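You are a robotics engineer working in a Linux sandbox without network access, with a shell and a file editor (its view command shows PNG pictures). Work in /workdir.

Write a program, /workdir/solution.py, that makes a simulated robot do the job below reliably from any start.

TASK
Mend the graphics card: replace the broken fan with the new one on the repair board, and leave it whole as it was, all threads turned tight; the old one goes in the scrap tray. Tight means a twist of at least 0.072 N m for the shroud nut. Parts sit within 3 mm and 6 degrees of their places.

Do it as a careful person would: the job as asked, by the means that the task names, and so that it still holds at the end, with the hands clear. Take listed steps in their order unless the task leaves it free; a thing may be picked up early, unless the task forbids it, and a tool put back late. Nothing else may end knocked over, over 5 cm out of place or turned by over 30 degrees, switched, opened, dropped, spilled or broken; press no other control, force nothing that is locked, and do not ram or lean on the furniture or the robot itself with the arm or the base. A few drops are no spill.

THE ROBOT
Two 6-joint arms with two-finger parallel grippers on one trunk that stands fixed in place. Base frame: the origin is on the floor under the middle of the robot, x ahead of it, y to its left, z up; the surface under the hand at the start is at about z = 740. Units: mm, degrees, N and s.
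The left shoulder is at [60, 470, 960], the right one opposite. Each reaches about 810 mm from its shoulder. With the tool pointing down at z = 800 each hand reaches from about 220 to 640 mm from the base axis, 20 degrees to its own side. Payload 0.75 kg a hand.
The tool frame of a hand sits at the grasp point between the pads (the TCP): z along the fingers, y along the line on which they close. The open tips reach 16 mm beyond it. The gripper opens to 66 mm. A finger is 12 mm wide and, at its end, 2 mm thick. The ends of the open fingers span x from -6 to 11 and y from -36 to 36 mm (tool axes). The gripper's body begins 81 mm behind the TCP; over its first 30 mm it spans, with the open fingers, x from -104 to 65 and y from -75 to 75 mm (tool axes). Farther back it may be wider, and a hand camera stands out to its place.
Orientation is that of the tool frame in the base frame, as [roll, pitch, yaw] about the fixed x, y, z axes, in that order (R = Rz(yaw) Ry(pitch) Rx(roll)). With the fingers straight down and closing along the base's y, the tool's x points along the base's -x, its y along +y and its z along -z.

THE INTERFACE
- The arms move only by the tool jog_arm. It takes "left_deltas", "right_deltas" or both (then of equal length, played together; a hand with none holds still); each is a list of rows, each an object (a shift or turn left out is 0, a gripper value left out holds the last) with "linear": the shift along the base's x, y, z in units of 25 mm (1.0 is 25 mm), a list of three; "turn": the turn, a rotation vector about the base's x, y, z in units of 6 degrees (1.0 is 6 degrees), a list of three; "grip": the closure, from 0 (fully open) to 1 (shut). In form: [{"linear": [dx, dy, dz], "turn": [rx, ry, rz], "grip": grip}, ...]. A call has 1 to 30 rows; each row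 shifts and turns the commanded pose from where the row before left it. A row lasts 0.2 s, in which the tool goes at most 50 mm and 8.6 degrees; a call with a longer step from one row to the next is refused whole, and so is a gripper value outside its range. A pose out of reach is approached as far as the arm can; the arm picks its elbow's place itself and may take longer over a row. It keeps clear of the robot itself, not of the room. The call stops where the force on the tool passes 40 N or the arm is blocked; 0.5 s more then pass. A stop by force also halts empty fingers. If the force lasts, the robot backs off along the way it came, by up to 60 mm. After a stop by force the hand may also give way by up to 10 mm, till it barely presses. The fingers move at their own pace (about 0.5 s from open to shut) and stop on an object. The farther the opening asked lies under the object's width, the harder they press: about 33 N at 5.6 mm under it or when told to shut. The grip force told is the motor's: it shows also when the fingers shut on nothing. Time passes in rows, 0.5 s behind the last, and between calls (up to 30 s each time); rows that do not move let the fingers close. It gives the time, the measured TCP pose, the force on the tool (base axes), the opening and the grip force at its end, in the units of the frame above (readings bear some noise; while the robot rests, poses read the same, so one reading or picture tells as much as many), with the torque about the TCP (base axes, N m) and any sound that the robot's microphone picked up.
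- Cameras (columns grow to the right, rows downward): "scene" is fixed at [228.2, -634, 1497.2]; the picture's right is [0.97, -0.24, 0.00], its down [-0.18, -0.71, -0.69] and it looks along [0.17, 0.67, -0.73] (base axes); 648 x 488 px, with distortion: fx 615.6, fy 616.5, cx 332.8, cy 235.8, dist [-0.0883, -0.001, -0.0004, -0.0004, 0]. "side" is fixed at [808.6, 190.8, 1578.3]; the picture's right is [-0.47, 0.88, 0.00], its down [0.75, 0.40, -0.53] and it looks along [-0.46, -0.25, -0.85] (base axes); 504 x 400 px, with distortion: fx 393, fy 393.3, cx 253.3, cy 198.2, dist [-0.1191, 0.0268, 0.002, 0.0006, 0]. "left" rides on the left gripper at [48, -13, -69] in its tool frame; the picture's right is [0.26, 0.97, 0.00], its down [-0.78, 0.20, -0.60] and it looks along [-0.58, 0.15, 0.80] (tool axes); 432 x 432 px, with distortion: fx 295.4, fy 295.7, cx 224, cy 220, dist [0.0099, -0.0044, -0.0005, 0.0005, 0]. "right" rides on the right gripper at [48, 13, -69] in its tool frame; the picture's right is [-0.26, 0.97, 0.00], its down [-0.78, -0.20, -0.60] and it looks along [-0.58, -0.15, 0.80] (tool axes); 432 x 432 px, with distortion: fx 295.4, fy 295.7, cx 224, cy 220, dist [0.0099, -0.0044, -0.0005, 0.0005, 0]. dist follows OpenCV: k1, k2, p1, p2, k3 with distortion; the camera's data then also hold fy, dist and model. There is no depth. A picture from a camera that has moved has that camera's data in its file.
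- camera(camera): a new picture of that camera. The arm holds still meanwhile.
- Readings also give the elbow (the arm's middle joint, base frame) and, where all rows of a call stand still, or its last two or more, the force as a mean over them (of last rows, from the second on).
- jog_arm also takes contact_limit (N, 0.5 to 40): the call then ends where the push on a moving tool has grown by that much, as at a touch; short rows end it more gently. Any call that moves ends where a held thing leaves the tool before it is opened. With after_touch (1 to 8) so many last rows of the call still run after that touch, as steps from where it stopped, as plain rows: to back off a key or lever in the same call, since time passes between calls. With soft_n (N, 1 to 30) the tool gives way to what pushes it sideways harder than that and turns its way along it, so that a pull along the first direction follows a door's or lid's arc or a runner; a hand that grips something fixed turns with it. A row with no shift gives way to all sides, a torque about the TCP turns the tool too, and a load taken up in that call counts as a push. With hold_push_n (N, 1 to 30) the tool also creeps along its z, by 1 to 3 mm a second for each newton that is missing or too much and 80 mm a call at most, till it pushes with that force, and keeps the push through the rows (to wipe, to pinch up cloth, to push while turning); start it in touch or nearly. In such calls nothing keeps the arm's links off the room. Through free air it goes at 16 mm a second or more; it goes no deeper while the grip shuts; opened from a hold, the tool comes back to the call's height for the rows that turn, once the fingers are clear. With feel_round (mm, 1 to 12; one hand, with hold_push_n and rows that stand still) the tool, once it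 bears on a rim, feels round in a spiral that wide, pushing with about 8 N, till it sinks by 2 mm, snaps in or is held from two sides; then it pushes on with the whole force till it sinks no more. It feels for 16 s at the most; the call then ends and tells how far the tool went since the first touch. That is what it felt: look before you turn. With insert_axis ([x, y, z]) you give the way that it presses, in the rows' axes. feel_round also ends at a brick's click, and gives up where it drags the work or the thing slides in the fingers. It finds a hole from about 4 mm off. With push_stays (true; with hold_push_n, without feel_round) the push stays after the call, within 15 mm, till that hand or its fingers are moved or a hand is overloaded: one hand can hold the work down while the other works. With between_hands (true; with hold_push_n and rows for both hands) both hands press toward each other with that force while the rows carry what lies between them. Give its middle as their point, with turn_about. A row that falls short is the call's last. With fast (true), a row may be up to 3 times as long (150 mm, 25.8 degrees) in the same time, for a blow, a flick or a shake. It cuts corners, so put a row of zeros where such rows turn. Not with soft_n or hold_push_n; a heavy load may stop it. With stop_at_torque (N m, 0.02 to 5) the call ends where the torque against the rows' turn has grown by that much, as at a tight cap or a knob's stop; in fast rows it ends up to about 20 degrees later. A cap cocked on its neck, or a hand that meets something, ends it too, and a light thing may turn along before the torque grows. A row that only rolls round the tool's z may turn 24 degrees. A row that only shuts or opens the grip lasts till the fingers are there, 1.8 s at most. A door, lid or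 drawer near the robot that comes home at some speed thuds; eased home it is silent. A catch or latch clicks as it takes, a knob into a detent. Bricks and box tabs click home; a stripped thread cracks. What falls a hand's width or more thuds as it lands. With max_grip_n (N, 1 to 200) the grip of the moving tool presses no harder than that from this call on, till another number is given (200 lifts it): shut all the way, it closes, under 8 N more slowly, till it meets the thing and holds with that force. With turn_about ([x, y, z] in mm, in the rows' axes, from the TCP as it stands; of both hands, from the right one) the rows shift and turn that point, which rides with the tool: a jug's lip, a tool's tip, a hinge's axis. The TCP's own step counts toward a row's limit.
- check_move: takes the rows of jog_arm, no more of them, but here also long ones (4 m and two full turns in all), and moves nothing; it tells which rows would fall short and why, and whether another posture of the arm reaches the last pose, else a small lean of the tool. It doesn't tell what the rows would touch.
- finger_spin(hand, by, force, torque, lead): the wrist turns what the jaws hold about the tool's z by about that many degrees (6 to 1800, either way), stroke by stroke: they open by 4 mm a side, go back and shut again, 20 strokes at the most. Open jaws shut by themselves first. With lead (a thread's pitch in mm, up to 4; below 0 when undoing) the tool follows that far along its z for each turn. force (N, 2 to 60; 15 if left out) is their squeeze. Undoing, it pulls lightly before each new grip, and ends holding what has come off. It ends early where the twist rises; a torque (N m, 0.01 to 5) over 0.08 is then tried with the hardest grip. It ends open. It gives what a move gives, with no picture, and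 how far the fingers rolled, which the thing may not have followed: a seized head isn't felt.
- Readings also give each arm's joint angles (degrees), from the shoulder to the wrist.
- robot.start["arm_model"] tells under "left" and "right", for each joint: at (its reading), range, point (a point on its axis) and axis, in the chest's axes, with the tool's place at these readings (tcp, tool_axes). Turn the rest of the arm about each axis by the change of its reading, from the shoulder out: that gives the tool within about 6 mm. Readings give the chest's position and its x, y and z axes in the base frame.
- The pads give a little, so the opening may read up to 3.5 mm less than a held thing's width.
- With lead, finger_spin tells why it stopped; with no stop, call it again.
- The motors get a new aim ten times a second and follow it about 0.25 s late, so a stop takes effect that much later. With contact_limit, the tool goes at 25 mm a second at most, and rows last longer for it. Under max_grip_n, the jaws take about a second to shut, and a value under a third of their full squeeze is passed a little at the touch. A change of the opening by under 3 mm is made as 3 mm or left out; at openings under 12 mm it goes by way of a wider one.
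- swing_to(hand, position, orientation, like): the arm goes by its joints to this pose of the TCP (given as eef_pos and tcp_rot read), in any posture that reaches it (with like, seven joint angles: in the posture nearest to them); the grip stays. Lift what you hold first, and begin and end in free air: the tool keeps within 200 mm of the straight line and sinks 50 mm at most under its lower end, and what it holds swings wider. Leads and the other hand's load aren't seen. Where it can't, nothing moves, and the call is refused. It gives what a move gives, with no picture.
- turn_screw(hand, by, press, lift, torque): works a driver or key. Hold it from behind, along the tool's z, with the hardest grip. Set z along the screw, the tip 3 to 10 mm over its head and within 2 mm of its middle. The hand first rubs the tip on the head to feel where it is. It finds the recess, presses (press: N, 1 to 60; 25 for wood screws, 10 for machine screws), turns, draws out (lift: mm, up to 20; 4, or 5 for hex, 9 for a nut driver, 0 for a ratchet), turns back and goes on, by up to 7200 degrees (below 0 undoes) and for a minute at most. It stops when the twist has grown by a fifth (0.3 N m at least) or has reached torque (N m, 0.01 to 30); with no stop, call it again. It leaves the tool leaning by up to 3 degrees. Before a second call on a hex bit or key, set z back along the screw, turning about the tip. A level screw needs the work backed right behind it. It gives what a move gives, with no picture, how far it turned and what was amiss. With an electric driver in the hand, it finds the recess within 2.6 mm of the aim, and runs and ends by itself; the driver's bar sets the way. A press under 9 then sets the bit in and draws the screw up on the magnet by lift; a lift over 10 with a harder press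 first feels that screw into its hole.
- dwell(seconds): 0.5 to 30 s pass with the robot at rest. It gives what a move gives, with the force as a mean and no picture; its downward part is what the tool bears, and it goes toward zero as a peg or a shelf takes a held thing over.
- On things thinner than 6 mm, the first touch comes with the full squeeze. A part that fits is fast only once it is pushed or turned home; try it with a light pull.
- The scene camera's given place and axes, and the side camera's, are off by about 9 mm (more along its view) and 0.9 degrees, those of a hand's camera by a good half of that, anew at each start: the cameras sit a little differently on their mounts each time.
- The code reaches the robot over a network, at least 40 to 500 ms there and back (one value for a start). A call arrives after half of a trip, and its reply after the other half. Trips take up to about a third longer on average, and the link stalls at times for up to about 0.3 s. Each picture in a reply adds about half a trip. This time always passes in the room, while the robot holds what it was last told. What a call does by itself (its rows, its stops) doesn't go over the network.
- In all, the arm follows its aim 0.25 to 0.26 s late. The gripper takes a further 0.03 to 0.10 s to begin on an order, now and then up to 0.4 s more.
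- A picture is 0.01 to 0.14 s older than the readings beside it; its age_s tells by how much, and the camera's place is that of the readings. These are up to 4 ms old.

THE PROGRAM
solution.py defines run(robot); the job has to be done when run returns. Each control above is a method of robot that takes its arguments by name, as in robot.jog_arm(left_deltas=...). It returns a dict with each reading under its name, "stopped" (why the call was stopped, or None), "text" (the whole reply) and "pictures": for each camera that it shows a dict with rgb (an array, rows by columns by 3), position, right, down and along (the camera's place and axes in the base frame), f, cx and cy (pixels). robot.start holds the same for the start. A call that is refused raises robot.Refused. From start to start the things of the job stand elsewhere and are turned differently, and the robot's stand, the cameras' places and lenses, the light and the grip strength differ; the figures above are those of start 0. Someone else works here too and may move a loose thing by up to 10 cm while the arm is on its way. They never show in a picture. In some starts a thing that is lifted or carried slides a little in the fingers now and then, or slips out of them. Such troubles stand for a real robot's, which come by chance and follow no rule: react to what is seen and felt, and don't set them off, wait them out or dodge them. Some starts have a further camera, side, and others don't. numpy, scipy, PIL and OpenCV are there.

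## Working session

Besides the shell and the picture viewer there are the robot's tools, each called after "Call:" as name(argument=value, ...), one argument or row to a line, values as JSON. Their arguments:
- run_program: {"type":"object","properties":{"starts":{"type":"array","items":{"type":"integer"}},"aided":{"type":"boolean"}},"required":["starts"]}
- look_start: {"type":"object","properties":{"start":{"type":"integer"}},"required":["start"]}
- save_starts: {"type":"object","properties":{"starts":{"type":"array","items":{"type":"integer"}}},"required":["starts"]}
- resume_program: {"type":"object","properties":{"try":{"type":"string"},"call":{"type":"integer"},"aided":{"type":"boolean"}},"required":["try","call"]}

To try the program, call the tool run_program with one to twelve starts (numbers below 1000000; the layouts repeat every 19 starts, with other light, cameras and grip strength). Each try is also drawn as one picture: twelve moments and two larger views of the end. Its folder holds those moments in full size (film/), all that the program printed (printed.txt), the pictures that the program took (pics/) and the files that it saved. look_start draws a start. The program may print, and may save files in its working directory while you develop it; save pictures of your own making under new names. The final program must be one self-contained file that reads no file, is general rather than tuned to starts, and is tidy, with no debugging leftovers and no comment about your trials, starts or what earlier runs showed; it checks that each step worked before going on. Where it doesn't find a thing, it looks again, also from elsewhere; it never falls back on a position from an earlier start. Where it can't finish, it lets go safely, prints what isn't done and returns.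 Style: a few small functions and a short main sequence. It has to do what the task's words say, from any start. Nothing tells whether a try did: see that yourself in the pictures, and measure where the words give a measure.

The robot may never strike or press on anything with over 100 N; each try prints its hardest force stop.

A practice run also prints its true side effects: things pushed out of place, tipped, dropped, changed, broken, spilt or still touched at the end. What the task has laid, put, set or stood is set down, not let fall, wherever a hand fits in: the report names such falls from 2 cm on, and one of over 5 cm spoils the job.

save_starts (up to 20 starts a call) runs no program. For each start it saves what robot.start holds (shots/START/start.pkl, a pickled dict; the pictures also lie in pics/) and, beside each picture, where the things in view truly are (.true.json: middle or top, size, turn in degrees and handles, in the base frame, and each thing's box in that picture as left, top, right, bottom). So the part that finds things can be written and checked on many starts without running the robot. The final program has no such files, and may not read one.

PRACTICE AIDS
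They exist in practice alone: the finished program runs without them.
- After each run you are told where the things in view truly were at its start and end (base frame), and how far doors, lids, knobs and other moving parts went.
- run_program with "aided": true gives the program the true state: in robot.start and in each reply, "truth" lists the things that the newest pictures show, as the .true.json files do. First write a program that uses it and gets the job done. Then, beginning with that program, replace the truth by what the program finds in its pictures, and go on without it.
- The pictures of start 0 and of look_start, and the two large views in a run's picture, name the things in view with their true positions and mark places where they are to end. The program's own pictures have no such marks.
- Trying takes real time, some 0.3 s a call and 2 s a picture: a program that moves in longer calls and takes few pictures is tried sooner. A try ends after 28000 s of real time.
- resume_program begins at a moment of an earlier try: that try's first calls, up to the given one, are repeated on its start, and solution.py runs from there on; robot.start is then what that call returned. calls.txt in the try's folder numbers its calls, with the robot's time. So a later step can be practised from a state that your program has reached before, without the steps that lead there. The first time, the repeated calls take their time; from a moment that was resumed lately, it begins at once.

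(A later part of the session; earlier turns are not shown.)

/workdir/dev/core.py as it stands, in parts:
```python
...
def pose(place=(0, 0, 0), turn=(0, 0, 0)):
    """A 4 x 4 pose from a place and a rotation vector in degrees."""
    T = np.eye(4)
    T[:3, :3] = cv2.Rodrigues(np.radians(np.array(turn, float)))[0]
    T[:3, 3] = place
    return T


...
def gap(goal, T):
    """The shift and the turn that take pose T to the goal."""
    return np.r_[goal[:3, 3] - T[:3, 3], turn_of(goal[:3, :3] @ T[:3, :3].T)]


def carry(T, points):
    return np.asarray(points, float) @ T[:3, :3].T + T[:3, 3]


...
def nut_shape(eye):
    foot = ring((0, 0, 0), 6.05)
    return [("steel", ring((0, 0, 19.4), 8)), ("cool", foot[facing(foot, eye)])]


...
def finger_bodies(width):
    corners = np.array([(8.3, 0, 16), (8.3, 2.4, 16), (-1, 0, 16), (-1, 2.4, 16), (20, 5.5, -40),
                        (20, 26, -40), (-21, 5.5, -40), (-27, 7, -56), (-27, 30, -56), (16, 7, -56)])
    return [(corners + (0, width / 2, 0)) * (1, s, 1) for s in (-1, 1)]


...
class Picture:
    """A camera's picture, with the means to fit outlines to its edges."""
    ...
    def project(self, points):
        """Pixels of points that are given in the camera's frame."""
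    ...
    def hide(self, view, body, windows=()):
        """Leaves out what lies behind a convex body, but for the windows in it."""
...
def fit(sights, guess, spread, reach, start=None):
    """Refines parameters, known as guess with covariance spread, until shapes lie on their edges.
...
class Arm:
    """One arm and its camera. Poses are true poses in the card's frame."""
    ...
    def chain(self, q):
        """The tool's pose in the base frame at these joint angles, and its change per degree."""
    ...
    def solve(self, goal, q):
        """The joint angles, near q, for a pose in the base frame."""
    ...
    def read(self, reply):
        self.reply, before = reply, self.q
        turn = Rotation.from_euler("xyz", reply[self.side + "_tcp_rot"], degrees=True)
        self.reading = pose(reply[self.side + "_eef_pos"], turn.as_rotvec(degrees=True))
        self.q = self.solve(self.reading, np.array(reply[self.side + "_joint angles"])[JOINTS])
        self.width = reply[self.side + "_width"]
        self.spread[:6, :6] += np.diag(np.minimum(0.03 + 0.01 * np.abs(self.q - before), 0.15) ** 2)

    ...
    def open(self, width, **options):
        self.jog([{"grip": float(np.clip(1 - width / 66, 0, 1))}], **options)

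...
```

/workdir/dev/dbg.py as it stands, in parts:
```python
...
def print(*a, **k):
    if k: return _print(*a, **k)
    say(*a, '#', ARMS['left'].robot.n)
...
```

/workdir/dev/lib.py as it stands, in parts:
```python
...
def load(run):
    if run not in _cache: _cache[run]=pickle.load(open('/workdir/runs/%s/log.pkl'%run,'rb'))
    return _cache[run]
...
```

```bash
cd /workdir && cat > dev/t13.py <<'EOF'
import pickle,sys,numpy as np
exec(open('/workdir/dev/core.py').read())
np.set_printoptions(precision=1, suppress=True, linewidth=220)
run,side,a,b=sys.argv[1],sys.argv[2],int(sys.argv[3]),int(sys.argv[4])
LOG,STATE=pickle.load(open('/workdir/runs/%s/log.pkl'%run,'rb'))
class R: start=LOG[0][2]
A=Arm(R,side)
cmd=A.reading.copy(); last=None
for n in range(1,b+1):
    name,k,r=LOG[n]
    if name=='camera': continue
    if name=='swing_to':
        if k['hand']!=side: continue
        cmd=pose(k['position'],Rotation.from_euler('xyz',k['orientation'],degrees=True).as_rotvec(degrees=True))
    elif side+'_deltas' in k:
        for x in k[side+'_deltas']:
            p=cmd[:3,3]+np.array(x.get('linear',[0,0,0]))*25
            cmd=pose(turn=np.array(x.get('turn',[0,0,0]))*6)@cmd; cmd[:3,3]=p
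    else: continue
    A.read(r)
    if r['stopped'] or 'out of reach' in r['text']: cmd=A.reading.copy()
    if n>=a and (last is None or abs(A.q[5]-last)>15 or r['stopped']):
        qc=A.solve(cmd,A.q)
        print(n,'roll %.0f'%A.rolled,'lead',qc-A.q,'cart',gap(A.chain(qc-np.array([0,-.9,-.3,0,0,0]))[0],A.reading),'STOP' if r['stopped'] else '', 'w',A.width)
    last=A.q[5]
EOF
python3 dev/t13.py 021_start4 left 430 656; echo;  python3 dev/t13.py 021_start4 left 40 200
```

```text
441 roll -164 lead [-0.2 -0.8 -0.4 -0.  -0.5  0.4] cart [ 2.7 -0.4 -0.1 -0.3 -0.4  0.6]  w 27.5
445 roll 165 lead [-0.1 -0.6 -0.2 -0.2 -0.1 -0.4] cart [-0.1  1.7 -3.3  0.4  0.1 -0.4]  w 14.5
448 roll -165 lead [-0.1 -0.9 -0.1 -0.2 -0.4  0.1] cart [ 1.2  0.7 -0.4 -0.  -0.3  0.1]  w 27.5
452 roll 164 lead [-0.1 -0.6 -0.2  0.  -0.  -0.6] cart [-0.3  1.7 -2.9  0.2  0.2 -0.5]  w 14.5
455 roll -165 lead [-0.1 -1.  -0.1 -0.1 -0.5  0.1] cart [ 1.6  0.8  0.1 -0.2 -0.4  0.2]  w 27.5
460 roll 164 lead [-0.2 -0.6 -0.1 -0.  -0.1 -0.7] cart [ 0.3  2.  -2.8  0.2  0.1 -0.5]  w 14.5
463 roll -165 lead [-0.1 -1.  -0.2 -0.1 -0.3  0.4] cart [ 1.2  0.2  0.5 -0.1 -0.3  0.5]  w 27.5
467 roll 165 lead [-0.2 -0.6 -0.2 -0.1 -0.2 -0.4] cart [ 0.7  1.7 -2.8  0.2  0.1 -0.3]  w 14.5
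470 roll -164 lead [-0.1 -1.  -0.3 -0.3 -0.4  0.3] cart [ 2.2 -0.1  0.5 -0.2 -0.5  0.3]  w 27.5
474 roll 165 lead [-0.1 -0.5 -0.2 -0.1 -0.3 -0.6] cart [ 0.4  1.3 -3.5  0.2  0.1 -0.5]  w 14.5
477 roll -164 lead [-0.1 -0.9 -0.3 -0.  -0.4  0.3] cart [ 1.8 -0.5  0.4 -0.3 -0.3  0.4]  w 27.5
481 roll 165 lead [-0.3 -0.6 -0.2  0.  -0.2 -0.6] cart [ 0.9  2.1 -3.1  0.1  0.1 -0.3]  w 14.5
484 roll -165 lead [-0.1 -1.  -0.2 -0.2 -0.6  0.2] cart [ 2.4 -0.4  0.4 -0.3 -0.6  0.3]  w 27.5
488 roll 29 lead [ 0. -0.  0. -0. -0.  0.] cart [-3.1  2.9 -8.6  0.8  0.9 -0. ] STOP w 14.5
491 roll -0 lead [-0.1 -1.  -0.   0.4 -0.1 -0.7] cart [-0.9  0.8 -0.8 -0.2  0.3 -0.4]  w 27.5
498 roll 38 lead [-0.  0. -0.  0.  0. -0.] cart [-3.2  2.9 -8.6  0.8  0.9  0. ] STOP w 14.0
504 roll 31 lead [-0.1  0.7 -0.8  0.   0.3 -0.4] cart [ -0.2   1.9 -12.1   1.2   0.7  -0.3]  w 28.0
555 roll -165 lead [ 0.  -3.1  5.9  0.  -5.2 -0.2] cart [ -2.7   3.5 -10.3  -0.9  -0.7   0.1]  w 27.5
567 roll 165 lead [ 0.6 -2.3  3.8 -1.  -4.  -0.3] cart [-3.2  1.2 -7.6 -0.3 -1.6 -0.8]  w 14.5
570 roll -165 lead [-0.  -2.8  5.5  0.1 -5.1 -0.3] cart [ -2.7   4.2 -10.9  -0.9  -0.7   0.1]  w 28.5
575 roll 165 lead [ 0.4 -2.3  4.2 -0.9 -4.3 -0.5] cart [-2.9  2.3 -8.5 -0.5 -1.5 -0.8]  w 13.0
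578 roll -165 lead [ 0.  -2.1  4.3 -0.  -4.5 -0.1] cart [ -2.2   3.1 -10.8  -0.8  -0.8   0.2]  w 28.0
584 roll 165 lead [ 0.6 -2.1  3.7 -0.8 -3.8 -0.4] cart [-3.9  0.9 -8.4 -0.3 -1.4 -0.9]  w 14.5
587 roll -165 lead [ 0.1 -2.7  5.3 -0.1 -4.9 -0.2] cart [ -3.2   4.4 -10.8  -0.7  -0.8   0.1]  w 27.5
594 roll 165 lead [ 0.5 -2.4  4.3 -0.9 -4.4 -0.9] cart [-3.1  2.2 -8.4 -0.5 -1.6 -1.3]  w 14.5
597 roll -165 lead [ 0.1 -2.5  5.1 -0.4 -5.   0.1] cart [ -2.    4.4 -11.4  -0.7  -1.1   0.3]  w 27.5
602 roll 165 lead [ 0.3 -1.7  3.4 -1.1 -3.5 -0.3] cart [ -1.9   3.8 -10.5   0.1  -1.3  -0.6]  w 14.5
605 roll -165 lead [-0.  -2.1  4.2 -0.  -4.2 -0.2] cart [ -2.3   4.2 -10.3  -0.7  -0.7   0.2]  w 27.5
610 roll 165 lead [ 0.4 -2.2  3.8 -1.  -3.7 -0.7] cart [-2.9  3.1 -8.6 -0.1 -1.4 -1.2]  w 14.5
613 roll 79 lead [ 0. -0.  0. -0. -0.  0.] cart [ -2.4   3.2 -10.5   1.    0.7  -0. ] STOP w 27.8
628 roll 166 lead [ 0.6 -1.2  3.3 -1.1 -2.9  0.5] cart [ -5.4   4.7 -16.1   1.1  -0.6  -0.1]  w 14.5
631 roll -164 lead [ 0.4 -3.   5.  -1.  -4.5  0.8] cart [-2.9  3.  -7.  -0.2 -1.5  0.6]  w 27.5
641 roll -73 lead [ 0.  0. -0. -0.  0.  0.] cart [ -2.2   3.  -10.5   1.    0.7   0. ] STOP w 14.5
644 roll 0 lead [ 0.3 -0.6  1.7 -1.3 -2.1 -0. ] cart [ -0.7   3.5 -12.9   0.9  -0.9  -0.6]  w 27.5
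652 roll 14 lead [ 0.  0. -0. -0.  0.  0.] cart [ -2.3   3.1 -10.4   1.    0.7   0. ] STOP w 14.2
655 roll 37 lead [ 0.2 -1.5  0.2 -0.6 -0.2 -0.5] cart [ 0.   0.5  3.1  0.1 -0.7 -0.7]  w 28.2

43 roll 47 lead [ 0.1 -0.2 -1.   0.1  0.5  0.3] cart [ 0.  -1.6 -2.5  0.3  0.5  0.3]  w 28.0
51 roll 165 lead [-0.  -1.1 -0.4  0.1  0.2 -0.1] cart [ 0.3 -0.4  2.4 -0.2 -0.  -0.1]  w 28.0
55 roll -165 lead [ 0.  -0.7 -0.4  0.  -0.1  0.4] cart [-0.2 -0.2 -1.5  0.1  0.1  0.4]  w 14.5
58 roll 165 lead [ 0.  -1.1 -0.7 -0.   0.4 -0. ] cart [ 0.9 -1.3  3.3 -0.1 -0.1 -0.1]  w 28.5
64 roll -164 lead [-0.  -0.7 -0.4 -0.2 -0.1  0.9] cart [ 0.9  0.3 -1.5  0.2 -0.1  0.8]  w 14.5
67 roll 165 lead [ 0.  -1.1 -0.6 -0.1  0.2  0.1] cart [ 1.1 -1.1  2.6 -0.1 -0.3  0. ]  w 27.5
72 roll -164 lead [-0.  -0.6 -0.5 -0.1  0.4  0.7] cart [-0.3  0.5 -1.3  0.3  0.3  0.7]  w 14.5
75 roll 165 lead [ 0.1 -1.1 -0.4  0.1  0.3 -0.2] cart [-0.8 -1.2  2.2 -0.1  0.1 -0.3]  w 27.5
79 roll -164 lead [ 0.1 -0.7 -0.3 -0.   0.1  0.6] cart [-0.9  0.1 -1.4  0.2  0.2  0.5]  w 14.5
82 roll 165 lead [ 0.1 -1.1 -0.6 -0.   0.2 -0.2] cart [ 0.7 -1.4  2.9 -0.2 -0.2 -0.3]  w 27.5
86 roll -164 lead [ 0.  -0.7 -0.3 -0.   0.2  0.5] cart [-0.8  0.8 -1.8  0.3  0.3  0.5]  w 14.5
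89 roll 165 lead [ 0.1 -1.1 -0.6 -0.1  0.3 -0.2] cart [ 0.7 -1.5  3.2 -0.1 -0.2 -0.4]  w 27.5
94 roll -165 lead [ 0.2 -0.7 -0.3 -0.1  0.1  0.5] cart [-1.5  0.1 -1.8  0.3  0.2  0.2]  w 14.5
97 roll 165 lead [ 0.  -1.1 -0.5  0.1  0.2 -0.4] cart [ 0.4 -1.3  2.8 -0.2 -0.1 -0.4]  w 27.5
101 roll -165 lead [ 0.1 -0.7 -0.3 -0.1  0.1  0.3] cart [-1.1  0.1 -1.5  0.3  0.2  0.2]  w 14.5
104 roll 165 lead [ 0.1 -1.1 -0.6 -0.1  0.3  0.1] cart [ 0.3 -1.1  2.9 -0.1 -0.1 -0.1]  w 27.5
110 roll 47 lead [-0.  -0.7 -0.3  0.1  0.   0.2] cart [-0.3  0.3 -1.2  0.1  0.2  0.3]  w 14.5
129 roll 37 lead [-0.1  0.1 -1.7 -0.2  0.7  0.1] cart [ 2.9 -0.3 -2.6  0.3 -0.   0.2]  w 27.5
137 roll 165 lead [-0.  -1.3 -0.6  0.1  0.1 -0.3] cart [ 1.4 -1.6  6.  -0.6 -0.4 -0.2]  w 27.5
142 roll -165 lead [-0.1 -0.8 -0.2  0.1 -0.2  0.5] cart [ 0.9  0.5 -1.2 -0.   0.   0.6]  w 14.2
145 roll 164 lead [ 0.  -1.3 -0.6  0.1  0.1 -0.5] cart [ 1.2 -2.   6.  -0.6 -0.4 -0.5]  w 28.2
155 roll -165 lead [ 0.  -0.7 -0.4  0.1 -0.   0.4] cart [-0.4  0.1 -2.2  0.1  0.2  0.4]  w 14.5
158 roll 165 lead [ 0.  -1.1 -0.2 -0.  -0.1 -0.4] cart [ 0.2 -0.7  1.8 -0.2 -0.2 -0.4]  w 28.5
164 roll -165 lead [ 0.1 -0.7 -0.4 -0.   0.1  0.4] cart [-1.4 -0.2 -1.4  0.2  0.1  0.3]  w 14.5
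167 roll 165 lead [ 0.1 -1.4 -0.7 -0.1  0.1 -0.2] cart [ 1.2 -2.4  6.8 -0.6 -0.5 -0.3]  w 28.5
171 roll -165 lead [ 0.  -0.7 -0.4 -0.   0.   0.6] cart [-0.1  0.2 -1.5  0.1  0.1  0.5]  w 14.5
174 roll 164 lead [ 0.  -1.2 -1.   0.   0.4 -0.6] cart [ 1.5 -2.4  7.  -0.6 -0.4 -0.7]  w 27.5
182 roll -165 lead [-0.  -0.6 -0.7 -0.1  0.2  0.5] cart [ 0.6 -0.1 -1.2  0.2  0.   0.5]  w 14.5
185 roll 165 lead [ 0.1 -1.3 -0.1 -0.   0.  -0.3] cart [-0.7 -0.5  2.9 -0.1 -0.2 -0.4]  w 27.5
192 roll -165 lead [-0.  -0.7 -0.6 -0.1  0.2  0.4] cart [ 0.5  0.2 -0.8  0.2  0.   0.3]  w 14.5
195 roll 165 lead [ 0.  -1.3 -0.5 -0.   0.  -0.5] cart [ 1.1 -1.6  4.9 -0.5 -0.4 -0.5]  w 27.5
199 roll -164 lead [-0.  -0.8 -0.4 -0.1  0.1  0.8] cart [ 0.6  0.3 -0.3  0.1  0.   0.8]  w 14.5
```

```bash
cd /workdir && ls runs/021_start0 | grep -v "^n0"; cat runs/021_start0/printed.txt | tail -20; python3 - <<'EOF'
import pickle
LOG,STATE=pickle.load(open('/workdir/runs/021_start0/log.pkl','rb'))
for t in LOG[576][2]['truth']: print(t)
EOF
for r in 014 015 016 017 018; do echo == $r; tail -n 25 runs/${r}_start9/printed.txt | cut -c1-220; done
```

```text
calls.txt
film
film.png
gos.pkl
log.pkl
log.txt
pics
printed.txt
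snap.pkl
solution.py
STEP 0 prepare # 0 t 0 cpu 0
STEP 1 survey # 10 t 9.7 cpu 1
STEP 2 take_off left nut # 40 t 47.6 cpu 11
STEP 3 take_off right nut # 129 t 191.4 cpu 12
STEP 4 take_off shroud # 214 t 330.1 cpu 13
STEP 5 scrap broken fan # 239 t 359.1 cpu 14
STEP 6 install new fan # 267 t 393.9 cpu 18
STEP 7 install shroud # 308 t 441.2 cpu 19
STEP 8 install left nut # 342 t 482.1 cpu 20
STEP 9 tighten left nut # 374 t 520.5 cpu 21
STEP 10 install right nut # 452 t 651.2 cpu 21
STEP 11 tighten right nut # 505 t 709.6 cpu 23
STEP 12 withdraw # 580 t 830.2 cpu 24
real 869 cpu 23.4
{'name': 'fan shroud', 'centre': [443.0, -27.0, 783.0], 'size': [156.0, 58.0, 13.0], 'yaw': -90.0, 'tilt': 0, 'foot_top_z': [776.0, 790.0]}
{'name': 'fan', 'centre': [442.0, 3.0, 780.0], 'size': [50.0, 50.0, 12.0], 'yaw': 0.0, 'tilt': 0, 'foot_top_z': [774.0, 786.0]}
{'name': 'fan', 'centre': [442.0, -59.0, 780.0], 'size': [50.0, 50.0, 12.0], 'yaw': -90.0, 'tilt': 0, 'foot_top_z': [774.0, 787.0]}
{'name': 'shroud nut', 'centre': [443.0, 41.0, 799.0], 'size': [16.0, 16.0, 20.0], 'yaw': 171.0, 'tilt': 0, 'foot_top_z': [789.0, 809.0]}
{'name': 'shroud nut', 'centre': [443.0, -97.0, 800.0], 'size': [16.0, 16.0, 20.0], 'yaw': -121.0, 'tilt': 0, 'foot_top_z': [790.0, 810.0]}
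{'name': 'broken fan', 'centre': [506.0, -261.0, 758.0], 'size': [50.0, 50.0, 12.0], 'yaw': -89.0, 'tilt': 0, 'foot_top_z': [752.0, 764.0]}
{'name': 'scrap tray', 'top': [503.0, -263.0, 752.0], 'size': [120.0, 100.0], 'yaw': -90.0}
{'name': 'graphics card', 'centre': [439.0, -27.0, 778.0], 'size': [170.0, 72.0, 39.0], 'yaw': -90.0, 'tilt': 0, 'foot_top_z': [758.0, 797.0]}
{'name': 'repair board', 'centre': [463.0, -28.0, 752.0], 'size': [640.0, 300.0, 24.0], 'yaw': -90.0, 'tilt': 0, 'foot_top_z': [740.0, 764.0]}
{'name': 'scrap tray', 'centre': [503.0, -263.0, 760.0], 'size': [130.0, 110.0, 25.0], 'yaw': -90.0, 'tilt': 0, 'foot_top_z': [748.0, 773.0]}
{'name': 'graphics card leaflet', 'centre': [744.0, 26.0, 873.0], 'size': [420.0, 193.0, 265.0], 'yaw': -86.0, 'tilt': 0, 'foot_top_z': [740.0, 1005.0]}
== 014
Traceback (most recent call last):
  File "solution.py", line 465, in run
    try: _run(Proxy(robot))
         ~~~~^^^^^^^^^^^^^^
  File "solution.py", line 390, in run
    print([ (t['name'],t['centre'],t['size']) for t in robot.last.get('truth',[])])
                       ~^^^^^^^^^^
KeyError: 'centre'

real 0 cpu 0.0
== 015
grip # 287 [-0.04 30.33 43.24] q7 -32.9 w 49.0 F [-5.0, 8.4, 3.0] 0.02 [([343.0, 52.0, 780.0], -90.0, 0)]
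up # 289 [-0.29 30.62 46.84] q7 -33.0 w 49.0 F [3.1, -6.4, -5.6] 0.01 [([343.0, 52.0, 783.0], -90.0, 0)]
up # 290 [-0.12 30.61 51.42] q7 -33.0 w 49.0 F [3.8, -6.2, -4.8] 0.0 [([343.0, 52.0, 788.0], -90.0, 0)]
up # 291 [ 1.63 31.12 56.6 ] q7 -33.1 w 49.0 F [3.4, -5.8, -4.7] -0.06 [([345.0, 53.0, 793.0], -90.0, 0)]
up # 292 [ 1.44 30.24 60.17] q7 -32.7 w 49.0 F [2.3, -3.3, -5.3] 0.04 [([344.0, 52.0, 797.0], -90.0, 1)]
up # 297 [ 0.63 30.85 80.07] q7 -32.8 w 49.0 F [1.2, -1.2, 2.3] 0.03 [([344.0, 53.0, 816.0], -90.0, 0)]
above # 304 [-79.64  31.13  22.56] q7 -24.8 w 49.0 F [-2.5, 5.1, 1.9] 0.05 [([263.0, 54.0, 759.0], -90.0, 0)]
down # 306 [-79.99  31.65  17.36] q7 -24.6 w 49.0 F [-0.3, 2.3, 9.4] -0.06 [([263.0, 55.0, 754.0], -90.0, 0)]
left # 309 [-79.94  30.36  71.33] q7 -25.0 w 66.1 F [-0.8, -0.2, -5.7] -0.02 [([263.0, 55.0, 754.0], -90.0, 0)]
CHECKPOINT fan off # 309 t 504.0 393.5
[{'name': 'fan shroud', 'centre': [433.0, 20.0, 754.0], 'size': [156.0, 58.0, 13.0], 'yaw': -90.0, 'tilt': 0, 'foot_top_z': [748.0, 761.0]}, {'name': 'fan', 'centre': [365.0, 238.0, 754.0], 'size': [50.0, 50.0, 12.0], 'y
CHECKPOINT seen # 330 t 536.3 393.5
real 69 cpu 0.7
== 016
  refit shroud # 408 0.99 by [0.33 0.33 0.12 0.09 0.2  0.11] at [ 0.68 -0.33 27.46]
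left # 408 tool [ 0.92 -1.25 77.76] roll 32.1 w 66.1 F [0.3, -1.0, -5.8] 0.0 [(344, 21, 783, -90, 0)]
CHECKPOINT shroud on # 409 t 638.3
  refit nut a # 413 0.70 by [-1.61 -0.42  0.5  -0.02 -0.01 -0.  ] at [  0.39 128.58   0.5 ]
  refit nut a # 415 0.69 by [ 0.06  0.81  0.15 -0.03 -0.01 -0.  ] at [  0.45 129.38   0.65]
  refit nut a # 418 0.70 by [-0.17  0.15  0.02 -0.    0.01 -0.  ] at [  0.28 129.53   0.67]
grip # 419 load [  0.28 129.53   0.67  -0.06  -0.01  -0.  ] roll 40.6 w 14.4 F [5.5, -7.1, -0.1] 0.05 [(347, 151, 759, -134, 1), (343, -110, 758, -61, 0)]
  refit nut a # 420 0.56 by [ 1.39 -0.17  0.9   0.02  0.77  0.  ]
  refit nut a # 422 0.55 by [ 0.17 -0.03  0.36 -0.69 -0.01  0.  ]
lifted # 422 load [ -0.09 128.27  18.6   -1.01  -0.31   0.07] roll 39.3 w 14.4 F [6.6, -5.7, -6.0] 0.04 [(345, 150, 776, -134, 2), (343, -110, 758, -61, 0)]
  refit nut a # 424 0.38 by [ 0.18  0.11 -0.32  0.53 -0.05  0.  ]
CHECKPOINT nut held # 424 t None
  refit nut a # 426 0.59 by [ 0.25  0.31  0.01  0.75 -0.32 -0.  ]
  locate left # 426 True 64 1.00 1 jump [ 0.48  0.37  0.13  0.06 -0.01  0.08]
over # 426 load [-1.04 69.86 57.69  1.1  -0.   -0.5 ] roll 35.3 w 14.4 F [-4.7, 7.1, 0.2] -0.03 [(343, 91, 815, -135, 1), (343, -110, 758, -61, 0)]
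  refit nut a # 429 0.56 by [-0.04 -0.01 -0.01  0.21 -0.22 -0.  ]
  locate left # 429 True 64 1.00 1 jump [-0.27 -0.13  0.03 -0.03 -0.01  0.02]
  go left [-0.22 68.51 75.32] (0.5, 2) calls 8 miss [-0.9   1.32 -1.84  0.02  0.16  0.02] # 437
hover # 437 load [ 0.97 67.67 53.34 -0.02 -0.16 -0.02] roll 35.8 w 14.4 F [-3.8, 5.8, -1.4] -0.01 [(345, 89, 811, -135, 1), (343, -110, 758, -61, 0)]
down # 438 load [-0.39 68.82 44.87 -0.2  -0.09  0.04] roll 35.9 w 14.4 F [-0.1, 1.3, 12.4] 0.03 [(343, 91, 803, -134, 0), (343, -110, 758, -61, 0)]
  refit nut a # 439 0.51 by [-0.05  0.22 -0.06  1.17  0.11  0.  ]
  locate left # 439 True 62 1.00 1 jump [-0.42  0.36  0.04  0.04  0.02  0.06]
seen # 439 load [-0.87 69.43 44.86  1.01  0.05  0.11] roll 35.9 w 14.4 F [-0.1, 1.3, 12.4] 0.03 [(343, 91, 803, -134, 0), (343, -110, 758, -61, 0)]
CHECKPOINT nut on # 439 t None
real 175 cpu 5.0
== 017
CHECKPOINT tight # 581 t 907.7
[0.1, 0.15, 0.16, 0.09, 0.07]
time: 915.6
left_eef_pos: [341.3, 85.2, 810.4]
left_tcp_rot: [179.0, 2.1, 168.8]
left_ft_force: [-3.9, 4.4, 1.1]
left_mean force: [-3.31, 4.95, 2.82]
left_wrist_torque: [-0.09, 0.05, 0.07]
left_width: 14.4
left_grasp_force: 18.1
left_joint angles: [54.7, 35.0, 0.0, 87.6, -2.6, 56.6, 44.9]
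left_elbow: [187.8, 290.1, 1172.1]
right_eef_pos: [310.7, -233.4, 947.7]
right_tcp_rot: [178.8, -2.5, -171.2]
right_ft_force: [4.2, 3.6, -0.5]
right_mean force: [4.46, 3.38, -0.6]
right_wrist_torque: [-0.02, 0.08, -0.01]
right_width: 27.7
right_grasp_force: 0.0
right_joint angles: [42.0, 2.2, 0.0, 109.5, 2.6, 69.9, 32.2]
right_elbow: [112.8, -423.0, 1258.0]
left joints allow a turn about the tool's z of: [220.0, -130.0]
chest position: [-0.0, -0.1, 960.0]
chest axes: [[1.0, 0.0, 0.0001], [0.0, 1.0, 0.0], [-0.0001, 0.0, 1.0]]
real 415 cpu 0.7
== 018
grip 25 # 633 tool [ 0.   69.07 63.5 ] roll -39.9 w 14.4 F [0.2, 1.4, 0.4] -0.03 [(344, 91, 799, -144, 0), (344, -110, 758, -61, 0)]
24.4
-20 0.14 0.086 (0.11..0.06) first3 0.093 (344, 91, 799, -147, 0) 14.4 24.6
20 0.14 0.069 (0.10..0.09) first3 0.083 (344, 91, 799, -149, 0) 14.4 24.8
free -0.027 (-0.03..-0.03) first3 -0.013
grip 30 # 664 tool [ 1.1  68.83 64.84] roll -39.9 w 14.4 F [-0.6, 0.0, -0.7] -0.03 [(344, 91, 799, -149, 0), (344, -110, 758, -61, 0)]
33.0
-20 0.23 0.119 (0.18..0.07) first3 0.183 (344, 91, 799, -155, 0) 14.4 33.3
20 0.08 -0.016 (0.05..-0.06) first3 0.023 (344, 92, 799, -155, 0) 14.4 32.8
free 0.028 (0.04..0.03) first3 0.017
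grip 200 # 695 tool [ 0.5  69.59 63.28] roll -39.2 w 14.4 F [-3.2, 3.4, -1.1] -0.05 [(344, 91, 799, -155, 0), (344, -109, 758, -61, 0)]
33.0
-20 0.28 0.077 (0.18..0.04) first3 0.137 (344, 92, 799, -157, 0) 14.4 32.9
20 0.14 0.036 (0.08..0.02) first3 0.050 (345, 92, 799, -157, 0) 14.1 33.1
CHECKPOINT hard # 713 t 1048.3
0.3 0.165 (0.21..0.12) first3 0.193 (345, 92, 799, -160, 0) 14.4
90 -0.22 -0.103 (-0.14..-0.07) first3 -0.103 (345, 91, 799, -159, 0) 14.4
80 -0.26 -0.170 (-0.22..-0.15) first3 -0.170 (344, 92, 799, -154, 0) 14.4
70 -0.18 -0.130 (-0.15..-0.11) first3 -0.130 (344, 92, 799, -143, 0) 14.4
60 -0.08 -0.117 (-0.12..-0.14) first3 -0.117 (344, 92, 800, -134, 0) 14.4
50 -0.02 -0.087 (-0.09..-0.11) first3 -0.087 (344, 92, 800, -123, 0) 14.4
40 0.0 -0.047 (-0.03..-0.04) first3 -0.047 (344, 92, 800, -113, 0) 14.4
30 -0.05 -0.073 (-0.06..-0.09) first3 -0.073 (344, 92, 800, -104, 0) 14.4
  locate left # 754 True 104 0.95 1 jump [ 0.81 -1.04 -0.12 -0.02 -0.14 -0.36]
real 364 cpu 0.8
```

```bash
cd /workdir && for s in 0 2 4 11; do echo == $s; grep -A400 "STEP 6" runs/021_start$s/log.txt | grep "STEP\|pressed\|  go " | cut -c1-200; done
```

```text
== 0
STEP 6 install new fan # 267 t 393.9 cpu 18
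  go left [-0.07 33.39 53.5 ] (0.5, 2) calls 9 miss [-0.25 -0.05 -1.86 -0.1  -0.07  0.09] # 300
pressed left # 301 load [ 0.26 30.26 29.16  0.01  0.07  0.03] roll 40.9 w 49.1 F [-1.3, 2.2, 6.9] -0.03 [(443, 3, 781, 0, 3), (443, -58, 780, -90, 0)]
STEP 7 install shroud # 308 t 441.2 cpu 19
pressed right # 335 load [ 0.58  0.33 27.44 -0.16  0.11 -0.16] roll -44.9 w 57.5 F [-9.9, -11.7, 5.6] -0.02 [(443, -27, 783, -90, 0)]
STEP 8 install left nut # 342 t 482.1 cpu 20
pressed left # 367 load [-0.14 68.83 46.4  -0.16  0.05 -0.01] roll 40.6 w 14.6 F [2.5, -1.5, 10.8] -0.05 [(443, 42, 803, 179, 0), (443, -156, 758, -90, 0)]
STEP 9 tighten left nut # 374 t 520.5 cpu 21
STEP 10 install right nut # 452 t 651.2 cpu 21
pressed right # 477 load [  1.07 -65.73  47.71   0.63  -0.56   0.25] roll -48.0 w 14.6 F [0.7, 2.0, 8.8] 0.0 [(443, 41, 799, 171, 0), (443, -93, 806, -92, 12)]
pressed right # 484 load [  2.27 -67.33  48.11   0.36  -0.5    0.05] roll -47.9 w 14.6 F [2.0, 2.6, 10.2] 0.0 [(443, 41, 799, 171, 0), (444, -95, 806, -92, 15)]
pressed right # 492 load [  0.67 -69.86  45.12   0.06   0.05  -0.1 ] roll -47.9 w 14.6 F [-0.9, -1.9, 5.4] 0.0 [(443, 41, 799, 171, 0), (443, -97, 804, -110, 6)]
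pressed right # 498 load [  0.09 -69.72  44.06  -0.14   0.31  -0.13] roll -45.3 w 14.6 F [-3.7, -3.7, 5.3] -0.02 [(443, 41, 799, 171, 0), (443, -97, 803, -110, 0)]
STEP 11 tighten right nut # 505 t 709.6 cpu 23
STEP 12 withdraw # 580 t 830.2 cpu 24
== 2
STEP 6 install new fan # 275 t 427.4 cpu 25
pressed left # 305 load [-0.29 30.97 26.15 -0.05 -0.11  0.05] roll 31.3 w 49.1 F [-4.8, 10.0, 7.7] -0.1 [(343, -97, 780, 0, 0), (343, -159, 780, -90, 0)]
STEP 7 install shroud # 312 t 473.1 cpu 27
pressed right # 339 load [ 0.24 -0.31 27.39  0.17 -0.14 -0.08] roll -38.0 w 57.2 F [1.5, 2.0, 12.6] 0.03 [(343, -128, 782, -90, 0)]
STEP 8 install left nut # 346 t 518.6 cpu 30
pressed right # 371 load [-0.47 68.47 46.89 -0.05  0.03  0.06] roll -33.9 w 14.5 F [-4.9, -6.1, 10.5] 0.04 [(343, -59, 803, -107, 0), (342, -260, 758, -107, 0)]
STEP 9 tighten left nut # 378 t 556.1 cpu 31
  go right [ 0.  69.  63.1] (0.9, 4) calls 11 miss [-0.68  0.21 -0.02 -0.08  0.09  0.19] # 452
STEP 10 install right nut # 459 t 698.3 cpu 32
  go right [ -0.18 -68.9   73.  ] (0.5, 2) calls 8 miss [ 0.14  0.06 -0.85  0.06 -0.24 -0.01] # 489
pressed right # 490 load [ -0.24 -69.43  44.59   0.14  -0.05   0.32] roll -48.2 w 14.5 F [-0.4, -0.7, 8.6] -0.01 [(344, -59, 799, -112, 0), (343, -197, 803, -106, 0)]
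STEP 11 tighten right nut # 497 t 742.1 cpu 33
  go right [  0. -69.  67.] (0.9, 4) calls 8 miss [ 0.3  -0.38 -0.21  0.06 -0.   -0.05] # 514
STEP 12 withdraw # 609 t 921.9 cpu 34
== 4
STEP 6 install new fan # 306 t 460.8 cpu 17
pressed left # 335 load [ 0.33 30.86 26.02  0.02 -0.13  0.  ] roll 43.2 w 49.0 F [-2.2, 2.7, 6.9] -0.04 [(394, 104, 780, 90, 0), (393, 42, 780, -90, 0)]
STEP 7 install shroud # 342 t 505.4 cpu 19
pressed left # 366 load [ 0.92 -0.69 28.27 -0.19 -0.09 -0.02] roll 41.7 w 57.5 F [-0.4, -0.3, 4.9] 0.02 [(394, 72, 782, -90, 0)]
STEP 8 install left nut # 373 t 544.1 cpu 20
pressed left # 398 load [-0.25 69.61 45.86 -0.03 -0.13 -0.05] roll 48.4 w 14.5 F [-1.1, 1.9, 12.0] -0.05 [(393, 141, 803, 165, 0), (318, 0, 758, -169, 0)]
pressed left # 426 load [-0.03 69.97 46.55  0.14  0.01  0.27] roll 46.6 w 14.5 F [-1.4, 1.9, 10.4] 0.03 [(393, 141, 803, 166, 0), (318, 0, 758, -169, 0)]
STEP 9 tighten left nut # 433 t 613.4 cpu 24
STEP 10 install right nut # 502 t 741.0 cpu 24
pressed left # 528 load [  0.88 -72.7   48.17  -0.73  -0.46  -0.18] roll 36.6 w 14.5 F [2.7, -3.8, 10.0] -0.03 [(393, 141, 799, 150, 0), (392, -1, 806, -166, 11)]
pressed left # 540 load [  0.95 -70.33  45.45  -0.54  -0.41  -0.01] roll 36.9 w 14.5 F [-3.5, 4.0, 5.2] 0.04 [(393, 141, 799, 150, 0), (393, 3, 803, -165, 0)]
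STEP 11 tighten right nut # 547 t 795.4 cpu 26
  go left [  0. -69.  67.] (0.9, 4) calls 9 miss [-0.15 -0.1  -2.54 -0.4  -0.39  0.01] # 564
  go left [  0.  -69.   63.1] (0.9, 4) calls 12 miss [-0.24 -0.16  0.16 -0.24  0.29  0.03] # 625
STEP 12 withdraw # 656 t 977.4 cpu 27
== 11
STEP 6 install new fan # 269 t 362.8 cpu 18
pressed left # 308 load [-0.49 30.72 25.92  0.11  0.03 -0.09] roll 33.3 w 49.0 F [-1.9, 2.8, 10.0] 0.01 [(293, 3, 780, -90, 0), (294, -59, 780, -90, 0)]
STEP 7 install shroud # 315 t 410.8 cpu 22
pressed right # 338 load [ 0.6   0.87 27.2   0.33 -0.21 -0.09] roll -25.0 w 57.0 F [-0.2, 0.1, 10.7] 0.0 [(294, -27, 782, -90, 0)]
STEP 8 install left nut # 345 t 446.6 cpu 25
pressed left # 369 load [-0.31 69.48 45.89  0.08 -0.03 -0.11] roll 37.8 w 14.4 F [-1.3, 4.6, 11.6] -0.01 [(293, 41, 803, -168, 0), (293, -159, 758, -108, 0)]
STEP 9 tighten left nut # 376 t 481.0 cpu 26
STEP 10 install right nut # 475 t 632.3 cpu 27
STEP 11 recover # 607 t 824.7 cpu 96
STEP 12 withdraw # 610 t 829.4 cpu 96
```

```bash
cd /workdir && cat > dev/t14.py <<'EOF'
import pickle,sys,numpy as np
exec(open('/workdir/dev/core.py').read())
np.set_printoptions(precision=2, suppress=True, linewidth=220)
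out=[]
for run in ['020_start4','021_start0','021_start2','021_start4','021_start11']:
    LOG,STATE=pickle.load(open('/workdir/runs/%s/log.pkl'%run,'rb'))
    for s in STATE:
        if 'located' not in s: continue
        T=s['located']; r=LOG[s['n']][2]
        if abs(T[0,3])>4 or abs(abs(T[1,3])-69)>4 or T[2,3]>100 or 'shroud' not in s['marks']: continue
        card=[t for t in r['truth'] if t['name']=='fan shroud'][0]['centre']
        y=69*np.sign(T[1,3])
        nuts=[t for t in r['truth'] if t['name']=='shroud nut' and abs(t['centre'][1]-card[1]-y)<2.5 and abs(t['centre'][0]-card[0])<5 and t['tilt']==0 and t['centre'][2]<804]
        if not nuts: continue
        z=41 if nuts[0]['centre'][2]<801 else 45
        p=Picture(r['pictures'][s['side']])
        for body in finger_bodies(s['width']): p.hide(inv(s['mount']),body)
        view=inv(T@s['mount'])
        x,_,h,sh=fit([(p,lambda x:view@pose((x[0],y+x[1],z+x[2])),nut_shape)],np.zeros(3),np.eye(3)*9,5)
        sg=1 if s['side']=='left' else -1
        print(run,s['n'],s['side'][0],'toolz %.0f'%T[2,3],z,'w',s['width'],x*(sg,sg,1),h,'%.2f'%sh)
        out.append((run,s['n'],p,view@pose((0,y,z)),T[2,3]-z,s['width'],sg))
pickle.dump([(a,b,dict(rgb=p.rgb,f=p.focal[0],fy=p.focal[1],cx=p.centre[0],cy=p.centre[1],dist=p.dist,position=[0,0,0],right=[1,0,0],down=[0,1,0],along=[0,0,1]),p.hidden,v,d,w,sg) for a,b,p,v,d,w,sg in out],open('/workdir/dev/nuts.pkl','wb'))
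EOF
python3 dev/t14.py
```

```text
020_start4 48 l toolz 84 41 w 28.0 [-0.05  0.57  1.27] 34 0.60
020_start4 113 l toolz 94 45 w 27.5 [-0.08  0.96  1.77] 33 0.58
020_start4 117 l toolz 69 45 w 27.5 [-0.1   1.03  1.35] 25 0.44
020_start4 143 l toolz 82 41 w 27.5 [0.03 0.08 0.74] 37 0.65
021_start0 51 l toolz 87 41 w 28.1 [-0.08  0.47  0.68] 39 0.68
021_start0 138 r toolz 83 41 w 28.1 [0.17 0.78 1.58] 41 0.72
021_start0 368 l toolz 68 45 w 14.6 [0.51 0.05 1.05] 18 0.44
021_start0 372 l toolz 97 45 w 27.7 [-0.03 -0.14  1.19] 33 0.58
021_start0 380 l toolz 86 45 w 27.7 [ 0.01 -0.25  1.12] 36 0.63
021_start0 499 r toolz 64 45 w 14.6 [-0.09  1.38  1.43] 24 0.63
021_start0 503 r toolz 94 45 w 27.5 [0.1  1.4  2.21] 45 0.79
021_start0 511 r toolz 85 45 w 27.5 [0.1  1.52 1.54] 39 0.68
021_start2 57 r toolz 84 41 w 27.9 [0.01 0.35 0.66] 51 0.89
021_start2 142 r toolz 86 41 w 27.5 [0.22 0.63 1.6 ] 38 0.67
021_start2 372 r toolz 65 45 w 14.5 [0.35 0.31 0.98] 19 0.49
021_start2 376 r toolz 93 45 w 27.5 [0.47 0.53 1.31] 44 0.77
021_start2 383 r toolz 87 45 w 27.5 [0.26 0.04 0.55] 38 0.67
021_start2 491 r toolz 66 45 w 14.5 [0.45 1.1  2.34] 24 0.65
021_start2 495 r toolz 95 45 w 27.5 [0.41 0.78 2.27] 36 0.62
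021_start2 503 r toolz 86 45 w 27.5 [0.49 0.87 2.54] 33 0.58
021_start2 586 r toolz 84 41 w 27.9 [0.42 0.6  2.01] 40 0.70
021_start2 609 r toolz 100 41 w 27.5 [0.44 0.36 1.88] 39 0.67
021_start4 48 l toolz 84 41 w 28.0 [-0.06  0.87  1.61] 34 0.60
021_start4 134 l toolz 84 41 w 27.5 [-0.02  0.19  0.92] 38 0.67
021_start4 399 l toolz 67 45 w 14.5 [-0.52  1.8   2.75] 20 0.56
021_start4 403 l toolz 97 45 w 27.5 [-0.42  1.12  2.16] 35 0.61
021_start4 413 l toolz 93 45 w 28.5 [-0.52  1.05  2.23] 35 0.61
021_start4 415 l toolz 70 45 w 28.5 [-0.46  1.05  1.93] 27 0.47
021_start4 427 l toolz 70 45 w 14.5 [0.64 0.78 2.37] 15 0.43
021_start4 431 l toolz 100 45 w 27.5 [0.6  0.59 2.04] 33 0.58
021_start4 438 l toolz 86 45 w 27.5 [0.74 0.68 1.61] 36 0.63
021_start4 541 l toolz 65 45 w 14.5 [ 1.21 -0.47  0.91] 16 0.41
021_start4 545 l toolz 95 45 w 27.5 [0.93 0.26 1.08] 38 0.67
021_start4 552 l toolz 86 45 w 27.5 [1.06 0.04 0.78] 39 0.68
021_start11 47 l toolz 86 41 w 28.1 [-0.06  0.41  0.71] 29 0.51
021_start11 134 r toolz 84 41 w 28.1 [0.1  0.7  1.48] 31 0.53
021_start11 370 l toolz 66 45 w 14.4 [-0.78  0.55  1.56] 21 0.54
021_start11 374 l toolz 96 45 w 27.7 [-0.28  0.34  1.38] 30 0.52
021_start11 381 l toolz 84 45 w 27.7 [-0.24  0.1   0.78] 27 0.47
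021_start11 475 l toolz 99 41 w 28.5 [-0.03  0.3   1.16] 36 0.63
```

```bash
cd /workdir && cat > dev/t15.py <<'EOF'
import pickle,sys,numpy as np
exec(open('/workdir/dev/core.py').read())
np.set_printoptions(precision=2, suppress=True, linewidth=220)
D=pickle.load(open('/workdir/dev/nuts.pkl','rb'))
tiles=[]
for run,n,d,hid,view,dz,w,sg in D:
    if (run[-2:],n) not in [('t0',51),('t2',57),('t4',134),('11',47),('t0',368),('t2',491),('t4',399),('11',370)]: continue
    p=Picture(d); p.hidden=hid
    c=p.project(carry(view,[(0,0,10)]))[0].astype(int)
    S=3;H=60
    im=cv2.resize(p.rgb[c[1]-H:c[1]+H,c[0]-H:c[0]+H],None,fx=S,fy=S,interpolation=cv2.INTER_CUBIC).copy()
    for (layer,o),col in zip(nut_shape(inv(view)[:3,3]),[(255,0,0),(0,255,0)]):
        for u in p.project(carry(view,o[:,:3])):
            q=((u-c+H+0.5)*S-0.5).round().astype(int); cv2.circle(im,tuple(int(v) for v in q),1,col,-1)
    tiles.append(im)
cv2.imwrite('/workdir/dev/o.png',np.vstack([np.hstack(tiles[:4]),np.hstack(tiles[4:8])])[:,:,::-1])
EOF
python3 dev/t15.py
```

```text
(no output)
```

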